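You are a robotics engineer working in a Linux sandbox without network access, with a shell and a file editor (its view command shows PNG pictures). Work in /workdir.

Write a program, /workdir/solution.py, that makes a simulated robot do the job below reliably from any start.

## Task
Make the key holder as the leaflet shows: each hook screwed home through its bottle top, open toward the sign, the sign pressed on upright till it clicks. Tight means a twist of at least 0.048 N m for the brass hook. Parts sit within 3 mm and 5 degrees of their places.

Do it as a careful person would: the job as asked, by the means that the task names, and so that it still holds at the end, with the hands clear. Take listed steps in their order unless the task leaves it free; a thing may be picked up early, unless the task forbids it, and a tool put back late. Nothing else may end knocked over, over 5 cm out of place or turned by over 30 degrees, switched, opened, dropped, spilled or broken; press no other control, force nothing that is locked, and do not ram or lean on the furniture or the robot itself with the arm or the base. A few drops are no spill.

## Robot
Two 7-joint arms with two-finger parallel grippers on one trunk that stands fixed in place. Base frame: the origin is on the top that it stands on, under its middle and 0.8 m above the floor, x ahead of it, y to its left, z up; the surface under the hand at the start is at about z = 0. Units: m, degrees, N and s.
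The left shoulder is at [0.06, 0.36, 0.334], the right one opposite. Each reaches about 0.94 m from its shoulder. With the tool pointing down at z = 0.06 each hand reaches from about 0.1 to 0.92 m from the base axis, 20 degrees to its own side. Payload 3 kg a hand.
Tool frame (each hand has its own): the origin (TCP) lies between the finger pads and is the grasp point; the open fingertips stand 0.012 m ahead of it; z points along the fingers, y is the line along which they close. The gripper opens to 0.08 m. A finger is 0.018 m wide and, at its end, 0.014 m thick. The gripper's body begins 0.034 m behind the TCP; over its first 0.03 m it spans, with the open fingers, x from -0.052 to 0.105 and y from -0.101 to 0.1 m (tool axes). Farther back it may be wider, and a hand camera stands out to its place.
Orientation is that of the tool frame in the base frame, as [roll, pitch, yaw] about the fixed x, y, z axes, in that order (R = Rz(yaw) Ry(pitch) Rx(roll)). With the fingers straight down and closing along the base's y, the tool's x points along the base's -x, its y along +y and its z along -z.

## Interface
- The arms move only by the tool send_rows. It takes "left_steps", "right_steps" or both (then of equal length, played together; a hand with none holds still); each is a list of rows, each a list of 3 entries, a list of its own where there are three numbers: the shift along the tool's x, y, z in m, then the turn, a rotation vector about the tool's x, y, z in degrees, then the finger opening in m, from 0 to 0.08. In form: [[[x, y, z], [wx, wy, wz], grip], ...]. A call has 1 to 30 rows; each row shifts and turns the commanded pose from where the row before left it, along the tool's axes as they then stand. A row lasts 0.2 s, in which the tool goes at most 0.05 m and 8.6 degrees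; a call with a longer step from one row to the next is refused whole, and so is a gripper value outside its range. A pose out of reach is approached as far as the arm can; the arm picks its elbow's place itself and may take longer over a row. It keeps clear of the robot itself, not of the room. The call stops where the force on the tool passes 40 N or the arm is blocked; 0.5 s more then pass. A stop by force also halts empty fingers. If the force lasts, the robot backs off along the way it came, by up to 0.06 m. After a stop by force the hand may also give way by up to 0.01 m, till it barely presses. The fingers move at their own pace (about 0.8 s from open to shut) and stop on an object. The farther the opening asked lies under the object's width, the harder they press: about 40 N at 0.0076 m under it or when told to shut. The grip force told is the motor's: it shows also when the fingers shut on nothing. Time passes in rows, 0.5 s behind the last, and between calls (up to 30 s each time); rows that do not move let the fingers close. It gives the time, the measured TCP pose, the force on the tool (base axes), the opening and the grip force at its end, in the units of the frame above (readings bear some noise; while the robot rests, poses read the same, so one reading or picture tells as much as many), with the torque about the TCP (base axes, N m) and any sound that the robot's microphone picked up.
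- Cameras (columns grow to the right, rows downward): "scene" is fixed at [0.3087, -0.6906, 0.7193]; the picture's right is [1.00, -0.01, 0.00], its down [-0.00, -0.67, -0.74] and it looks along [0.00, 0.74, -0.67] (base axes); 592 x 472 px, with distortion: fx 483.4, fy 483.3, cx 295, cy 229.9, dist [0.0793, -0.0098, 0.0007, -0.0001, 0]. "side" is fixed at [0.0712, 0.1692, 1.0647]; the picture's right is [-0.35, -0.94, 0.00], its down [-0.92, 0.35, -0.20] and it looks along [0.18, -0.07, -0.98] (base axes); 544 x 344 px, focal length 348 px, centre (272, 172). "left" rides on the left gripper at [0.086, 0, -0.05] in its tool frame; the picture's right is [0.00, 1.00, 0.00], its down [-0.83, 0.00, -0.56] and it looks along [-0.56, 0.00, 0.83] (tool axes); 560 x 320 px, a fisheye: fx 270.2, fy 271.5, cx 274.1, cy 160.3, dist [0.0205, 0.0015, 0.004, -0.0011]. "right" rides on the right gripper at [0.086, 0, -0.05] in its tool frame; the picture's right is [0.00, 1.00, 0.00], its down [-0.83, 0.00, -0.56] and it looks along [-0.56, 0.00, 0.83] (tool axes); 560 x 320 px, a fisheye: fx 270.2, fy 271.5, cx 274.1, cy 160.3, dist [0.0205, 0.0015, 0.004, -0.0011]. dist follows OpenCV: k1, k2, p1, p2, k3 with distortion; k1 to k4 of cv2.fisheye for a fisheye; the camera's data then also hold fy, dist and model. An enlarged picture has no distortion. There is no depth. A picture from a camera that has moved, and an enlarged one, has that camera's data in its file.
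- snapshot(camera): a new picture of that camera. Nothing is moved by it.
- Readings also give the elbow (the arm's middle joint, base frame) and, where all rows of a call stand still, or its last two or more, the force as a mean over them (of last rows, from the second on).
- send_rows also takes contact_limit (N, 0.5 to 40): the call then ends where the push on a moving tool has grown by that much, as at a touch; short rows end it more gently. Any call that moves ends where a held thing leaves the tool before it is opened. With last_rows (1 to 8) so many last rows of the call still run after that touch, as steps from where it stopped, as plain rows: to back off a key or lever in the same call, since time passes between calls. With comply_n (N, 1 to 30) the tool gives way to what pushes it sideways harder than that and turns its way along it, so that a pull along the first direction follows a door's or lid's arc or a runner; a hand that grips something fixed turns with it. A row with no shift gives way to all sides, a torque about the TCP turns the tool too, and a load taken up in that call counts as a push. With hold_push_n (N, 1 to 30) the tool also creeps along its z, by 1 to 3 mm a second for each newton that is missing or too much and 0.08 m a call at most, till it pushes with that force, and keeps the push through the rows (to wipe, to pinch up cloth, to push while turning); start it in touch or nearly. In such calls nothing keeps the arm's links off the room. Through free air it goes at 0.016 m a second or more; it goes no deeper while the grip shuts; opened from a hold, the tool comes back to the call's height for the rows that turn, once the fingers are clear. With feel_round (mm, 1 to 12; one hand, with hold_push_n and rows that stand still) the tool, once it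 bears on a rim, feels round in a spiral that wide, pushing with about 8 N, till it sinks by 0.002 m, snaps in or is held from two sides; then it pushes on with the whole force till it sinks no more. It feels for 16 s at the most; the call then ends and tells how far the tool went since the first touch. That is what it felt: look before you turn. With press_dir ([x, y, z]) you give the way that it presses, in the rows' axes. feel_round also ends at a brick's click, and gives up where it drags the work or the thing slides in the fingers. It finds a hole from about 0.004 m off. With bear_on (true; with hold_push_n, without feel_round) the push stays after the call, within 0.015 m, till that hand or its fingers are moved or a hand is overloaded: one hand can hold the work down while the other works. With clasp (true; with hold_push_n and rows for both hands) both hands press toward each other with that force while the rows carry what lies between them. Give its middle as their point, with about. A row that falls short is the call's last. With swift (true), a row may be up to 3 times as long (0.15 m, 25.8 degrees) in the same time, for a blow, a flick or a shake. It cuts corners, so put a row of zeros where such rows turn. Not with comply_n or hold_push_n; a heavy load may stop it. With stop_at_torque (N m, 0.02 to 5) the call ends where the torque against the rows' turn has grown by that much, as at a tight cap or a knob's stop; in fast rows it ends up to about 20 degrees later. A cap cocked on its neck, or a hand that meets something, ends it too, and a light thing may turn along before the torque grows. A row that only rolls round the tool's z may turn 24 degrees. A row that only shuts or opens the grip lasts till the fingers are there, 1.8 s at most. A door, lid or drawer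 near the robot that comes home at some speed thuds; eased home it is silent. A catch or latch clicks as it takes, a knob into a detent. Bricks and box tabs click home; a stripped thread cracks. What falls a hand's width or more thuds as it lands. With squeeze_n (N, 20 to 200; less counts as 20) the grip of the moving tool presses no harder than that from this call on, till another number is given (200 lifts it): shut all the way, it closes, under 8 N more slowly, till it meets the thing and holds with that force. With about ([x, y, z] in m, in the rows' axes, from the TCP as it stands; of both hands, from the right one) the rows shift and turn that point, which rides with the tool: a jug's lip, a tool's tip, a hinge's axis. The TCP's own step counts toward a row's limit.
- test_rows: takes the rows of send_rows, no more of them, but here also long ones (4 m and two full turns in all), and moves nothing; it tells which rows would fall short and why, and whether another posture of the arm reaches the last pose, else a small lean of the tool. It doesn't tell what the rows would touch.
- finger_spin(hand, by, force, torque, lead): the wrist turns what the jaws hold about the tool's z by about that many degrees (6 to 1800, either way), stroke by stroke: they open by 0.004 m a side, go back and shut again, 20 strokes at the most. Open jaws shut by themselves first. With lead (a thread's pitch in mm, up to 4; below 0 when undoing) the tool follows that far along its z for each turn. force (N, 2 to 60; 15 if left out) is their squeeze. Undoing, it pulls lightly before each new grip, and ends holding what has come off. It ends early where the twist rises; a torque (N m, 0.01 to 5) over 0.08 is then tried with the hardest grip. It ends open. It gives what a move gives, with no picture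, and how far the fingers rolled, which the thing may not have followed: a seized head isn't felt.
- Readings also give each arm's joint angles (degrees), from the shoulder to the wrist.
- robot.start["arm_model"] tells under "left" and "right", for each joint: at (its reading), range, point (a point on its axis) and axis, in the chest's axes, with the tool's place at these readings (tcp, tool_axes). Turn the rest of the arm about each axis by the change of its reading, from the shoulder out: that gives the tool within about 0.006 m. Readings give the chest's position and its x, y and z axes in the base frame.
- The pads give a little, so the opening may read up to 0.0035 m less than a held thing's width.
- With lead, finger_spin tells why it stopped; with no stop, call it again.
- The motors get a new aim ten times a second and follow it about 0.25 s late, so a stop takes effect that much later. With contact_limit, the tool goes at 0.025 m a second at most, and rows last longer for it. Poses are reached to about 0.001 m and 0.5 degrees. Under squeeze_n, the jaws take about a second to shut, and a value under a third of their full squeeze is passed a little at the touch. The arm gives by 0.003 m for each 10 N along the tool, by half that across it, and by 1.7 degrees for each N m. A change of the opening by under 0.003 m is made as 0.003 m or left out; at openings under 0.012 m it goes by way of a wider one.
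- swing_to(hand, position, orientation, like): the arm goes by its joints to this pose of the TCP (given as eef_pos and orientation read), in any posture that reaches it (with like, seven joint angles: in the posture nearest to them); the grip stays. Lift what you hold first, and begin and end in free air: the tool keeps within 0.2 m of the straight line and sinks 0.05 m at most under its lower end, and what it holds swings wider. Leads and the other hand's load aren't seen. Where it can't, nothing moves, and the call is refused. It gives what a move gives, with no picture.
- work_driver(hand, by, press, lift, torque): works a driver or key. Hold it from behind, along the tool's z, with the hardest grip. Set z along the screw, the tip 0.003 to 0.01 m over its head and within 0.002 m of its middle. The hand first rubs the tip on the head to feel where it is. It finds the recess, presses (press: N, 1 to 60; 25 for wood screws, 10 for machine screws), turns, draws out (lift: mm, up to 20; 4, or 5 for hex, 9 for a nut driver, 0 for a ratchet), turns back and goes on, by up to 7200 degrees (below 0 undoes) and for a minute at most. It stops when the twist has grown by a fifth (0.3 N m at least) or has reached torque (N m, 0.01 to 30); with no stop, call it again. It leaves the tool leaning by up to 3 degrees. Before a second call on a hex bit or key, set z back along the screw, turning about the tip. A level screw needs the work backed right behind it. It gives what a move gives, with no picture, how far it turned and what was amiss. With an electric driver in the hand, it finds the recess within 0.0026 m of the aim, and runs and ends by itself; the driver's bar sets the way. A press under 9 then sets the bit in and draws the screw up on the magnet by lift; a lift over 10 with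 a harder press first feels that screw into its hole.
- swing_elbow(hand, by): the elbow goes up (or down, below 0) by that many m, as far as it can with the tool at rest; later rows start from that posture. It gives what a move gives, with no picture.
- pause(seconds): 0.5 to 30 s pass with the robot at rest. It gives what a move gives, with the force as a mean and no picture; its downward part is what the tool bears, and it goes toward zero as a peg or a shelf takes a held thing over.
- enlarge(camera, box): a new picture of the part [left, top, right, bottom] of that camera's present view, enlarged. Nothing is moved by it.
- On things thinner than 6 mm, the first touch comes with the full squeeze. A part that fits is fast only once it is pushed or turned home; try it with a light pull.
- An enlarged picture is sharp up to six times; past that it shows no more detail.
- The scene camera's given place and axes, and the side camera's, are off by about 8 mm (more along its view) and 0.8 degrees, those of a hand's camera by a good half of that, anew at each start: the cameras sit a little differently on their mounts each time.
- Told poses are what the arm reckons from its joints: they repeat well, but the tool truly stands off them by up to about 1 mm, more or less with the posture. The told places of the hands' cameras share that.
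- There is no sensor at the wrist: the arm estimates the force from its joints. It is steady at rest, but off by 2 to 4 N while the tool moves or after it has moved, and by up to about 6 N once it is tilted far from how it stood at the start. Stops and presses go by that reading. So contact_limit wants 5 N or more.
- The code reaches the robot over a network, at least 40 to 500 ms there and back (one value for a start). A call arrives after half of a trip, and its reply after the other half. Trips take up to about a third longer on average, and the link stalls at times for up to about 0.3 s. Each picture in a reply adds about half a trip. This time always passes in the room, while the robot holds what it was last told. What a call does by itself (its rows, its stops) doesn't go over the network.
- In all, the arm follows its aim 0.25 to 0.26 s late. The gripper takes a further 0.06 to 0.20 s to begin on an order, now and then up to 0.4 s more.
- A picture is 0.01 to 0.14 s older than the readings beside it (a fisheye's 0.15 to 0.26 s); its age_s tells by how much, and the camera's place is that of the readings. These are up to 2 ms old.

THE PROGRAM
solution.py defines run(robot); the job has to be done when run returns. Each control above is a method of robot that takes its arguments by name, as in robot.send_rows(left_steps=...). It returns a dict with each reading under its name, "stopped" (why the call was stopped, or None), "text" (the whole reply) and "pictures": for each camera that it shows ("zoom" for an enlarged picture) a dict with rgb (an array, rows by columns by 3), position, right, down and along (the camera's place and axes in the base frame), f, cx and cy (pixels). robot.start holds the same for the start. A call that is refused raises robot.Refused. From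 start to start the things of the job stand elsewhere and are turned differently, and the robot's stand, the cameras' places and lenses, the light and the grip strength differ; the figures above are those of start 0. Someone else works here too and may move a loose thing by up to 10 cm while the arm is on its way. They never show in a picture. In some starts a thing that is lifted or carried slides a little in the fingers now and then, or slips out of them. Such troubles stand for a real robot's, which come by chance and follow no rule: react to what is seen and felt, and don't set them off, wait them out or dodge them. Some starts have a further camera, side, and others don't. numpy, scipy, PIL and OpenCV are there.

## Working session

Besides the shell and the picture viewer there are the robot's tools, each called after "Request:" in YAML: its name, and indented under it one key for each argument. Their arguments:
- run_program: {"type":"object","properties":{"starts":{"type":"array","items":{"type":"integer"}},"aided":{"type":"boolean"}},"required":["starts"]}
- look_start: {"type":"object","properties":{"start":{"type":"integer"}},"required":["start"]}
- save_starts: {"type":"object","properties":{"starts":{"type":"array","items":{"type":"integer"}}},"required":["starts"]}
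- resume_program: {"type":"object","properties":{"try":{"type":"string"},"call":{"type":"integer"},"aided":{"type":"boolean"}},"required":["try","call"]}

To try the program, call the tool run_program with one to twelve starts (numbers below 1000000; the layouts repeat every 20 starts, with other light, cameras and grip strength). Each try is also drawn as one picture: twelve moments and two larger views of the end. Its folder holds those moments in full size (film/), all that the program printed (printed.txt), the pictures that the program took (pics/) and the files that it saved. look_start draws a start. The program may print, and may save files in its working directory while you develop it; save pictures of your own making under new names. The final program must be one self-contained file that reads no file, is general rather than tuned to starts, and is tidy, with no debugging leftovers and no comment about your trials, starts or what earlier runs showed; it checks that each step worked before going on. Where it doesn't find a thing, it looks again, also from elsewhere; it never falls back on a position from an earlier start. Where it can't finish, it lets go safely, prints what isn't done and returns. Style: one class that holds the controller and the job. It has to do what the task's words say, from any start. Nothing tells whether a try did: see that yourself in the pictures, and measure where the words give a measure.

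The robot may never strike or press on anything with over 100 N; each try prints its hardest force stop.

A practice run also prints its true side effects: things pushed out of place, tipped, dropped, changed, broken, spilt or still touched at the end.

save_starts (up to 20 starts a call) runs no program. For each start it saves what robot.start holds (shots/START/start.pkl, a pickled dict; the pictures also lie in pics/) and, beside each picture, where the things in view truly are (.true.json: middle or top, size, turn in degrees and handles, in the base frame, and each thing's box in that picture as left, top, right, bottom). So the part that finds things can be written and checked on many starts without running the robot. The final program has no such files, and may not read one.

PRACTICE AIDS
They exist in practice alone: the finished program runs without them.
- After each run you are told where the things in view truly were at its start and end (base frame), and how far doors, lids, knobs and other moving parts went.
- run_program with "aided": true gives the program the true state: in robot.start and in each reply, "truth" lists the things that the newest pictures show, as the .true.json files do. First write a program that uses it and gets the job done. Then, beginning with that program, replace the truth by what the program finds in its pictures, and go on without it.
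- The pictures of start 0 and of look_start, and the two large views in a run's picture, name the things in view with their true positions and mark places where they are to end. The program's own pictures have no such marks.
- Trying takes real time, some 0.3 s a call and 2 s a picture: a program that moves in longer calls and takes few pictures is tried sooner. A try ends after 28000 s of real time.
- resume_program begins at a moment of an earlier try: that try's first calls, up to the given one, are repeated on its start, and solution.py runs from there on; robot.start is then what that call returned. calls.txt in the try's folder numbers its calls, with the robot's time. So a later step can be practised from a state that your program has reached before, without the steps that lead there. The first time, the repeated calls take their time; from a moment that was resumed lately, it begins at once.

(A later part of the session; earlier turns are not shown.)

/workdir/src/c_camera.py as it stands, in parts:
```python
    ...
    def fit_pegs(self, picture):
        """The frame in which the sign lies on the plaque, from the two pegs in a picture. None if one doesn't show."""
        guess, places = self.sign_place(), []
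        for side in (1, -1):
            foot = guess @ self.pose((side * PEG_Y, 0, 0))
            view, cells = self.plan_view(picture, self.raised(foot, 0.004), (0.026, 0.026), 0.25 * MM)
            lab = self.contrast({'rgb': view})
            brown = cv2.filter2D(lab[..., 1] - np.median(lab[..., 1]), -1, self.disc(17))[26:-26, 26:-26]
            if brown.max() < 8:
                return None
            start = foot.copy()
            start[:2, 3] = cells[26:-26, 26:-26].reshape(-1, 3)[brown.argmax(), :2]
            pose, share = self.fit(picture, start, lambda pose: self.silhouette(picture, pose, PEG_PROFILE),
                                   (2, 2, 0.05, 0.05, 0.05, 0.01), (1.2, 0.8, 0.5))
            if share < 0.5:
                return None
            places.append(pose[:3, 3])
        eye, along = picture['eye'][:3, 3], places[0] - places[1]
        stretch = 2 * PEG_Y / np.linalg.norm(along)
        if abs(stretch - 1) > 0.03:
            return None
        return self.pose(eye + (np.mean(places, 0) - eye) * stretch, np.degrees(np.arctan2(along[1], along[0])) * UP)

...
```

```bash
cd /workdir && sed -i 's/            if share < 0.5:/            if share < 0.35:/' src/c_camera.py && grep -n "share < 0.35" src/c_camera.py && python3 dev/tools.py && awk 'length>120' solution.py | wc -l && grep -n "HOOKS\|VERBOSE\|pickle\|open(" solution.py; cp solution.py tmp/solution_064_clean.py; cp -r src tmp/src_bak_064; wc -l solution.py; cat src/f_hook.py src/g_run.py
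```

```text
260:            if share < 0.35:
0
1818 solution.py
    # ---- The hooks ----

    def rack_place(self, colour):
        """The frame of a hook in the rack: at the top of its loop, with x the way that it is open."""
        return self.plaque @ self.pose((RACK_X, (2 - list(TOPS).index(colour)) * SEAT_PITCH, HOOK_RACKED))

    def hook_place(self, colour):
        """The frame of a hook that stands in its pilot hole, not yet turned."""
        return self.raised(self.seat(colour), HOOK_SET - SEAT_FLOOR)

    def hook_grip(self, hook, turn):
        """The tool's pose with the fingers either side of the top of a hook's loop."""
        return hook @ self.downward((0, 0, -0.002), turn)

    def turning_hands(self, colour):
        """For each hand that can turn a hook in a top: the cost, the hand and the turn at which its strokes begin."""
        place = self.hook_place(colour)
        ways = []
        for hand, setback in self.setbacks(place).items():
            for turn in (0, 180):
                stroke = [self.hook_grip(place, turn - angle) for angle in range(-PAST_HOME, 200, 23)]
                ways.append((max(self.strain(hand, tool) for tool in stroke) + setback, hand, turn))
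        return ways

    def measure_hook(self, name, grip):
        """Looks at an upright hook from over a grip, turned aside so that its opening shows. Tells if it is there."""
        guess, fine, coarse = self.parts[name], np.arange(-4.8, 4.9, 0.8), np.arange(-3, 3.1)
        as_guessed = self.combinations(fine, fine, 0, 0, 0, np.add.outer((0, 180), range(-9, 10, 3)).ravel())
        any_way = self.combinations(coarse, coarse, (-2, 0, 2), 0, 0, range(0, 360, 4))
        for aside, moves in ((40, as_guessed), (65, any_way), (20, any_way)):
            self.travel(self.raised(grip, 0.035) @ self.pose(turn=aside * UP), 0.04)
            picture = self.photo(self.carry(guess, self.filled((-0.03, 0.03, -0.02, 0.02, -0.085, 0.005), 1)))
            pose = self.fit_hook(picture, guess, moves, (3, 3, 0.7, 1, 1, 180), sunk=True)
            if pose is not None:
                self.parts[name] = self.pose(pose[:3, 3], self.heading_of(pose) * UP)
                return True
        return False

    def come_to_hook(self, name, started):
        """Brings a hand that can turn it over a standing hook. Returns its grip's turn; None if no hook shows."""
        colour = name.split()[0]
        place, on = (self.hook_place(colour), 100) if started else (self.parts[name], 0)
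        grips = [(cost, hand, self.hook_grip(place, turn - on), turn)
                 for cost, hand, turn in self.turning_hands(colour)]
        way = self.first_in_reach([(cost + self.strain(hand, grip), hand, [self.raised(grip, 0.035), grip], turn)
                                   for cost, hand, grip, turn in grips])
        if way is None:
            raise RuntimeError(f'no hand can get at the {name}')
        return way[3] if self.measure_hook(name, way[2][1]) else None

    def take_hook(self, name, grip):
        """Goes from just before a grip on a hook into it and shuts the fingers."""
        self.opening[self.hand] = HOOK_GAP
        self.settle_at(self.backed(grip, 0.018))
        if self.feel_to(grip, 0.004, enough=0.0015) > 0.003:
            self.move(self.backed(grip, 0.035), 0.02)
            raise RuntimeError(f'the fingers met something at the {name}')
        self.grip_hook(name, 40)
        self.held = (name, self.between(self.measured(self.hand), self.parts[name]), self.width())

    def grip_hook(self, name, squeeze):
        self.set_opening(0.0, squeeze_n=squeeze)
        if not 0.0012 < self.width() < 0.006:
            self.set_opening(0.04)
            self.move(self.backed(self.aim[self.hand], 0.035), 0.02)
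            raise RuntimeError(f'the fingers missed the {name}')

    def measure_held_hook(self, also):
        """Finds how the hook lies in the fingers, in a picture that also shows some other points. Returns that."""
        name, in_hand, width = self.held
        guess = self.aim[self.hand] @ in_hand
        around = self.filled((-0.03, 0.03, -0.01, 0.01, -0.105, 0.0), 1)
        picture = self.photo(np.vstack([self.carry(guess, around), also]))
        moves = self.combinations(0, 0, range(-9, 4, 3), np.arange(-5, 5.1, 0.5), np.arange(-18, 18.1, 0.6), 0)
        hook = self.fit_hook(picture, picture['tool'] @ in_hand, moves, (2, 0.7, 2, 2, 6, 1.5))
        if hook is None:
            raise RuntimeError(f"the {name} doesn't show in the fingers")
        # Seen edge-on, a hook's distance shows poorly: unless it has plainly slid, its tip stands as low as before.
        tip, before = self.carry(hook, HOOK_TIP), self.carry(picture['tool'] @ in_hand, HOOK_TIP)
        shift = self.at_height(picture, self.project(picture, tip), before[2]) - tip
        in_hand = self.between(picture['tool'], self.pose(shift * (np.linalg.norm(shift) < 0.005)) @ hook)
        flat = self.pose(turn=np.degrees(np.arctan(in_hand[1, 0] / in_hand[0, 0])) * UP)
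        self.held = (name, in_hand @ flat, width)
        return picture

    def gauge_hook(self, levels):
        """Notes how far the held hook stands out of the hand, now that its tip bears on one of these heights."""
        name, in_hand, width = self.held
        tool = self.measured(self.hand)
        rise = min(np.subtract(levels, self.carry(tool @ in_hand, HOOK_TIP)[2]), key=abs)
        if abs(rise) < 0.005:
            self.held = (name, self.between(tool, self.raised(tool @ in_hand, rise)), width)

    def top_hole(self, picture, colour):
        """The point of a top's face that lies over the pilot hole, told by the near part of the seat's rim."""
        top = self.fit_top(picture, colour, self.seat(colour), 0.007, 0, (3, 3, 0.3, 1, 1, 0.01), sunk=True)
        if top is None:
            self.done.discard(colour)
            raise RuntimeError(f"the {colour} top doesn't show in its seat")
        guess = self.pose((*top[:2, 3], self.seat(colour)[2, 3]))
        rim = self.closed(self.ring(SEAT_RADIUS, PLAQUE[5] - SEAT_FLOOR))
        toward = (picture['eye'] - guess)[:2, 3]
        near = rim[rim.mean(1)[:, :2] @ toward > 0.3 * SEAT_RADIUS * np.linalg.norm(toward)]
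        seat, share = self.fit(picture, guess, lambda pose: near, (1, 1, 0.05, 0.05, 0.05, 0.01), (1.3, 0.9, 0.6, 0.4))
        return self.carry(seat if share > 0.7 else top, TOP_HEIGHT * UP)

    def rack_hole(self, picture, colour):
        mouth = self.carry(self.rack_place(colour), (RACK[5] - HOOK_RACKED) * UP)
        hole = self.find_hole(picture, mouth, PILOT_RADIUS, 0.005, WOOD)
        if hole is None:
            raise RuntimeError("the rack's hole doesn't show")
        return self.at_height(picture, hole, mouth[2])

    def dip_hook(self, goal):
        """Lowers the held hook till the hand is at a goal. Tells whether it went in so far, and came to bear there.

        A tip that catches beside the hole under a top is tried a little to each side without leaving the top.
        """
        for aside, height in zip(DIPS, (0.024, *[0.0095] * len(DIPS))):
            self.settle_at(self.pose(aside + height * UP) @ goal)
            short = self.feel_to(self.pose(aside - 0.005 * UP) @ goal, 0.002, enough=0.007)
            if not 0.008 <= short < 0.016:
                break
        return 0 < short < 0.008

    def stand_hook(self, place, find_mouth):
        """Looks at the held hook beside the hole under a place, and lowers it in upright. Returns where it stands."""
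        name, place = self.held[0], place.copy()
        aside = self.plaque @ (0, -0.033 * np.sign(self.between(self.plaque, place)[1, 3] or 1), 0.032, 0)
        for nudge in NUDGES:
            self.travel(self.pose(aside[:3]) @ place @ np.linalg.inv(self.held[1]))
            picture = self.measure_held_hook(self.carry(place, self.ring(0.022, -0.078, 8)))
            mouth = find_mouth(picture, name.split()[0])
            place[:2, 3] = mouth[:2]
            goal = place @ self.pose(nudge) @ np.linalg.inv(self.held[1])
            self.parts[name] = place
            self.move(self.raised(goal, 0.032), 0.02)
            if self.dip_hook(goal):
                place[:2, 3] = self.carry(self.measured(self.hand), self.held[1][:3, 3] * (1, 0, 1))[:2]
                return place
            self.gauge_hook((mouth[2], mouth[2] - TOP_HEIGHT))
            self.move(self.raised(goal, 0.032), 0.005, rest=1)
        raise RuntimeError(f"the {name} doesn't go into its hole")

    def rack_hook(self):
        """Stands the held hook in the rack again, open either way."""
        name, in_hand, _ = self.held
        places = [self.rack_place(name.split()[0]) @ self.pose(turn=turn * UP) for turn in (0, 180)]
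        tools = [self.raised(place, 0.032) @ np.linalg.inv(in_hand) for place in places]
        way = self.first_in_reach([(self.strain(self.hand, tool), self.hand, [tool], place)
                                   for tool, place in zip(tools, places)])
        if way is None:
            raise RuntimeError(f"the hand can't bring the {name} to the rack")
        self.let_go(self.stand_hook(way[3], self.rack_hole))

    def start_hook(self, colour):
        """Sets the held hook through its top into the pilot hole, open toward the sign, and starts its thread."""
        name, place = self.held[0], self.stand_hook(self.hook_place(colour), self.top_hole)
        tool = self.aim[self.hand]
        self.follow([place @ self.pose(turn=-angle * UP) @ self.between(place, tool)
                     for angle in np.linspace(0, 180 + PAST_HOME, 24)[1:]])
        self.held = None
        self.parts[name] = place @ self.pose(turn=-(180 + PAST_HOME) * UP)

    def roll(self, angle):
        """Rows that roll the tool about its own axis."""
        count = int(abs(angle) // 23) + 1
        return [[[0, 0, 0], [0, 0, angle / count], self.opening[self.hand]]] * count

    def twist(self, angle):
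        """Turns the gripped hook on by an angle. Tells whether it came to its stop, which forces the fingers apart.

        The torque that the arm reckons can mimic that stop, so a few degrees more are tried after each.
        """
        loose, end = self.width(), self.heading_of(self.aim[self.hand]) - angle

        def left():
            return self.wrapped(self.heading_of(self.aim[self.hand]) - end, 90)

        while left() > 1:
            if self.send(self.roll(left()), stop_at_torque=0.3):
                self.send(self.roll(min(left(), 5)))
            if self.width() > loose + 0.7 * MM:
                return True
        return False

    def screw_home(self, name, turn):
        """Turns a started hook by half turns till it stops. Tells whether it stopped."""
        home = self.pose(self.parts[name][:3, 3], self.heading_of(self.plaque) * UP)
        end = self.hook_grip(self.raised(home, -MM), turn - 180 - PAST_HOME)
        angle = (self.heading_of(self.between(home, self.parts[name])) + PAST_HOME - 2) % 180 + 2
        self.set_opening(CLEAR_OF_LOOP)
        self.settle_at(end)
        for _ in range(HALF_TURNS + 2):
            self.opening[self.hand] = CLEAR_OF_LOOP
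            still = [[0, 0, 0], [0, 0, 0]]
            self.send([still + [CLEAR_OF_LOOP]] + self.rows([end]) + self.roll(-angle) + [still + [0.016]] * 2)
            self.grip_hook(name, 20)
            if self.twist(angle):
                self.parts[name] = self.raised(home, HOOK_HOME - home[2, 3] + self.plaque[2, 3])
                return True
            angle = 180
        return False

    def fix_hook(self, name):
        """One go at screwing a hook home through its top. Tells whether it is tight and seen to face the sign."""
        colour = name.split()[0]
        started = self.near_seat(colour, self.parts[name])
        turn = self.come_to_hook(name, started) if self.tilt_of(self.parts[name]) < 1 else None
        if turn is None:
            self.retrieve_hook(name)
            return False
        if not started:
            grip = self.hook_grip(self.parts[name], turn)
            self.take_hook(name, grip)
            self.move(self.raised(grip, 0.04), 0.005)
            self.start_hook(colour)
        tight = self.screw_home(name, turn)
        self.set_opening(0.04)
        self.move(self.raised(self.aim[self.hand], 0.035), 0.02)
        seen = self.measure_hook(name, self.hook_grip(self.hook_place(colour), turn - 100))
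        return seen and tight and abs(self.heading_of(self.between(self.plaque, self.parts[name]))) < 4

    # ---- A hook that has fallen ----

    def trace_closely(self, name, guess, hands, enough):
        """Looks from two sides at a hook that may lie in any pose near a guess. Tells whether enough of it shows."""
        middle, views, pictures = self.carry(guess, HOOK_TIP / 2), [], []
        obstacles, others, points = self.obstacles(), self.obstacles(but=name), self.body(0.08)
        for hand in hands:
            for distance, heading, lean in self.combinations((0.22, 0.28), range(0, 360, 30), range(-25, 56, 16)):
                tool = self.viewpoint(hand, middle, distance, heading, lean)
                eye = tool @ self.mount[hand]
                if self.room(tool, points, obstacles) > 0.016:
                    hidden = self.room(eye, np.outer(np.arange(0, distance - 0.03, 0.01), UP), others) < 0.01
                    cost = self.strain(hand, tool) + hidden + 4 * distance - abs(eye[:3, 2] @ guess[:3, 1])
                    views.append((cost, hand, tool, eye[:3, 2]))
        for _ in range(2):
            earlier = pictures[0]['eye'][:3, 2] if pictures else np.zeros(3)
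            way = self.first_in_reach([(cost + self.effort(hand, tool) + 12 * max(0.0, along @ earlier - 0.72), hand,
                                        [tool]) for cost, hand, tool, along in views])
            if way is None:
                return False
            self.travel(way[2][0], 0.08)
            pictures.append(self.photo(self.carry(guess, self.filled((-0.04, 0.04, -0.02, 0.02, -0.11, 0.02), 1))))
        pose, score = self.trace_hook(name, pictures, guess[None], 10)
        if score > enough:
            self.parts[name] = pose
        return score > enough

    def loop_grasps(self, name):
        obstacles, points = self.obstacles(but=name), self.body(HOOK_GAP)
        return [way for turn in (0, 180)
                for way in self.approaches(self.hook_grip(self.parts[name], turn), points, obstacles)]

    @staticmethod
    def loop_stands_out(in_hand):
        """Whether the other hand can get at the top of the loop of a hook that is held so."""
        return abs(in_hand[0, 3]) > 0.052 and -0.015 < in_hand[2, 3] < 0.055

    def pinches(self, name):
        """The ways to pinch a lying hook from above, best by its thread, each with the pose that this turns it to."""
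        hook, ways = self.parts[name], []
        obstacles, points = self.obstacles(but=name), self.body(HOOK_GAP)
        stretches = [(HOOK_TIP, HOOK_TIP + 0.014 * UP, 0), (WIRE[-1], WIRE[-2], 1)]
        for first, last, bother in stretches + [(first, last, 2) for first, last in zip(WIRE[:9], WIRE[1:])]:
            along, askew = hook[:3, :3] @ (first - last), (0, -20, 20) if bother < 2 else (0,)
            heading = np.degrees(np.arctan2(along[1], along[0]))
            for end, skew, lean, roll in self.combinations((0, 180), askew, LEANS, askew):
                pinch = self.downward(self.carry(hook, (first + last) / 2), heading + end + skew, lean)
                pinch = pinch @ self.pose(turn=(roll, 0, 0))
                lying, wire = self.between(pinch, hook), along @ pinch[:3, :3] / np.linalg.norm(along)
                if self.carry(lying, WIRE)[:, 2].min() < -0.045:
                    continue
                square = pinch @ self.pose(turn=self.swing(wire * (1, 0, 1), wire)) @ lying
                awkward = bother + abs(lean) / 45 + (abs(skew) + abs(roll)) / 20 + end / 120
                for depth in (8, 6, 4.5, 3, 1.5, 0.3, -1):
                    tool = self.backed(pinch, FINGERTIP + 0.009 * abs(wire[2] / wire[0]) - depth * MM)
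                    doubt = 2 * max(0.0, 4.5 - depth) + 4 * (not self.loop_stands_out(self.between(tool, square)))
                    found = [(cost + awkward + doubt, hand, [poses[0], self.backed(tool, -2 * MM)], square)
                             for cost, hand, poses in self.approaches(tool, points, obstacles)]
                    if found:
                        ways += found
                        break
        return ways

    def retrieve_hook(self, name):
        """Finds a hook that isn't where it stood and picks it up, by the top of its loop if that stands up."""
        for picture in self.overviews():
            guess, score = self.trace_hook(name, [picture], self.lying_hooks(name, picture), 5)
            if score > 0.55 and self.trace_closely(name, guess, SIDE, 0.68):
                break
        else:
            raise RuntimeError(f'the {name} is nowhere in sight')
        hook = self.parts[name]
        if self.tilt_of(hook) < 5:
            self.parts[name] = self.pose(hook[:3, 3], self.heading_of(hook) * UP)
            return
        way = self.first_in_reach([(*way, hook) for way in self.loop_grasps(name)] + self.pinches(name))
        if way is None:
            raise RuntimeError(f'no hand can get at the {name}')
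        _, _, (above, *_, grip), self.parts[name] = way
        self.travel(above, HOOK_GAP)
        self.take_hook(name, grip)
        self.move(above, 0.008)

    def hand_over(self):
        """Holds out a hook by its shank, has the other hand take it by the loop, and lets go."""
        name, in_hand, _ = self.held
        giver, taker, ways = self.hand, OTHER[self.hand], []
        obstacles, points = self.obstacles(), self.body(HOOK_GAP)
        for aside, tilt, roll in self.combinations(range(-40, 41, 20), (30, 45, 60), range(0, 360, 15)):
            hook = (self.pose(HANDING_OVER, (90 * SIDE[taker] + aside) * UP) @ self.pose(turn=(0, tilt, 0))
                    @ self.pose(turn=roll * UP))
            tool = hook @ np.linalg.inv(in_hand)
            if tool[2, 2] < -0.3 and tool[1, 2] * SIDE[taker] > 0.2 and self.room(tool, points, obstacles) > 0.016:
                taking = min(self.strain(taker, self.hook_grip(hook, turn)) for turn in (0, 180))
                cost = self.strain(giver, tool) + taking + (abs(aside) + abs(tilt - 45) + self.tilt_of(tool) / 2) / 60
                ways.append((cost, giver, [tool]))
        way = self.first_in_reach(ways)
        if way is None:
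            raise RuntimeError(f"the hand can't hold out the {name}")
        self.travel(way[2][0])
        self.parts[name] = self.aim[giver] @ in_hand
        self.switch_to(taker)
        if not self.trace_closely(name, self.parts[name], [taker], 0.5):
            raise RuntimeError(f"the {name} doesn't show in the other hand")
        way = self.first_in_reach([way for way in self.loop_grasps(name) if way[1] == taker])
        if way is None:
            raise RuntimeError(f"the other hand can't take the {name}")
        self.travel(way[2][0], HOOK_GAP)
        self.take_hook(name, way[2][2])
        self.switch_to(giver)
        self.let_go(self.parts[name])

    # ---- The job ----

    @staticmethod
    def note(trouble):
        print(f'A step went wrong: {trouble}')

    def tried(self, step, *arguments):
        """Runs a step. Tells whether it worked."""
        try:
            return step(*arguments)
        except (RuntimeError, self.robot.Refused) as trouble:
            self.note(trouble)
            return False

    def go_on_with_holder(self):
        """Where the waiting hand holds a part, parks the empty one and makes the holder the working hand."""
        if self.held_aside:
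            holder = OTHER[self.hand]
            self.park()
            self.switch_to(holder)

    def put_away(self):
        """Sets the held part where it can be taken anew: a hook in the rack, another part on a free place."""
        self.go_on_with_holder()
        name, in_hand, _ = self.held
        if not name.endswith('hook'):
            self.put_down()
        elif self.tilt_of(in_hand) < 20:
            self.rack_hook()
        elif self.loop_stands_out(in_hand):
            self.hand_over()
            self.go_on_with_holder()
            self.rack_hook()
        else:
            self.let_down()

    def let_down(self):
        """Lowers the held part onto an end of the board, as flat as the hand can, and lets go."""
        self.go_on_with_holder()
        name, in_hand, _ = self.held
        obstacles, points, ways = self.obstacles(), self.body(GAP, self.held), []
        middle = self.carry(in_hand, HOOK_TIP / 2 * name.endswith('hook'))
        for y, heading, lean in self.combinations((-0.275, 0.275), range(0, 360, 30), LEANS):
            tool = self.downward((0, 0, 0), heading, lean)
            turned, lowest = self.carry(tool, middle), self.carry(tool, points)[:, 2].min()
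            tool[:3, 3] = self.carry(self.plaque, (0.03, y, BOARD[5] + 0.004)) - (*turned[:2], lowest)
            ways += [(cost + 100 * (turned[2] - lowest), hand, poses)
                     for cost, hand, poses in self.approaches(tool, points, obstacles, True) if hand == self.hand]
        way = self.first_in_reach(ways)
        if way is None:
            raise RuntimeError(f'there is no room to let go of the {self.title(name)}')
        self.travel(way[2][1])
        self.feel_to(way[2][2], 0.002, enough=0.004)
        self.let_go(self.aim[self.hand] @ in_hand)

    def attempt(self, step, *arguments):
        """One go at a step, once the arms are free to move and the hands empty and open. Tells whether it worked."""
        if self.cramped:
            self.tried(self.ease_out)
        for way in (self.put_away, self.put_away, self.let_down):
            if self.held or self.held_aside:
                self.tried(way)
        if self.held or self.held_aside:
            return False
        if self.hand and self.opening[self.hand] == 0:
            self.tried(self.set_opening, GAP)
        if self.hand and self.upper_arm_roll() > 35:
            self.tried(self.park)
        return self.tried(step, *arguments)

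    def run(self):
        """Does the leaflet's steps in their order, going back to one that has come undone.

        A part that has had several goes in vain waits till the others of its step have had theirs.
        """
        steps = [(self.seat_top, list(TOPS)), (self.mount_sign, ['sign']),
                 (self.fix_hook, [colour + ' hook' for colour in TOPS])]
        goes = {name: 0 for _, names in steps for name in names}
        if any(self.attempt(self.survey) for _ in range(3)):
            while len(self.done) < len(goes):
                step, names = next((step, names) for step, names in steps if not self.done.issuperset(names))
                name = min((name for name in names if name not in self.done), key=lambda name: goes[name] // IN_A_ROW)
                if goes[name] == GOES:
                    break
                goes[name] += 1
                if self.attempt(step, name):
                    self.done.add(name)
                    self.refusals = []
        clear = any(self.attempt(self.park) for _ in range(3))
        undone = [f'the {self.title(name)} is not in place' for name in goes if name not in self.done]
        undone += [] if clear else ['the hands are not clear']
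        print('Not done: ' + '; '.join(undone) + '.' if undone else 'The key holder is made.')


def run(robot):
    KeyHolder(robot).run()
```

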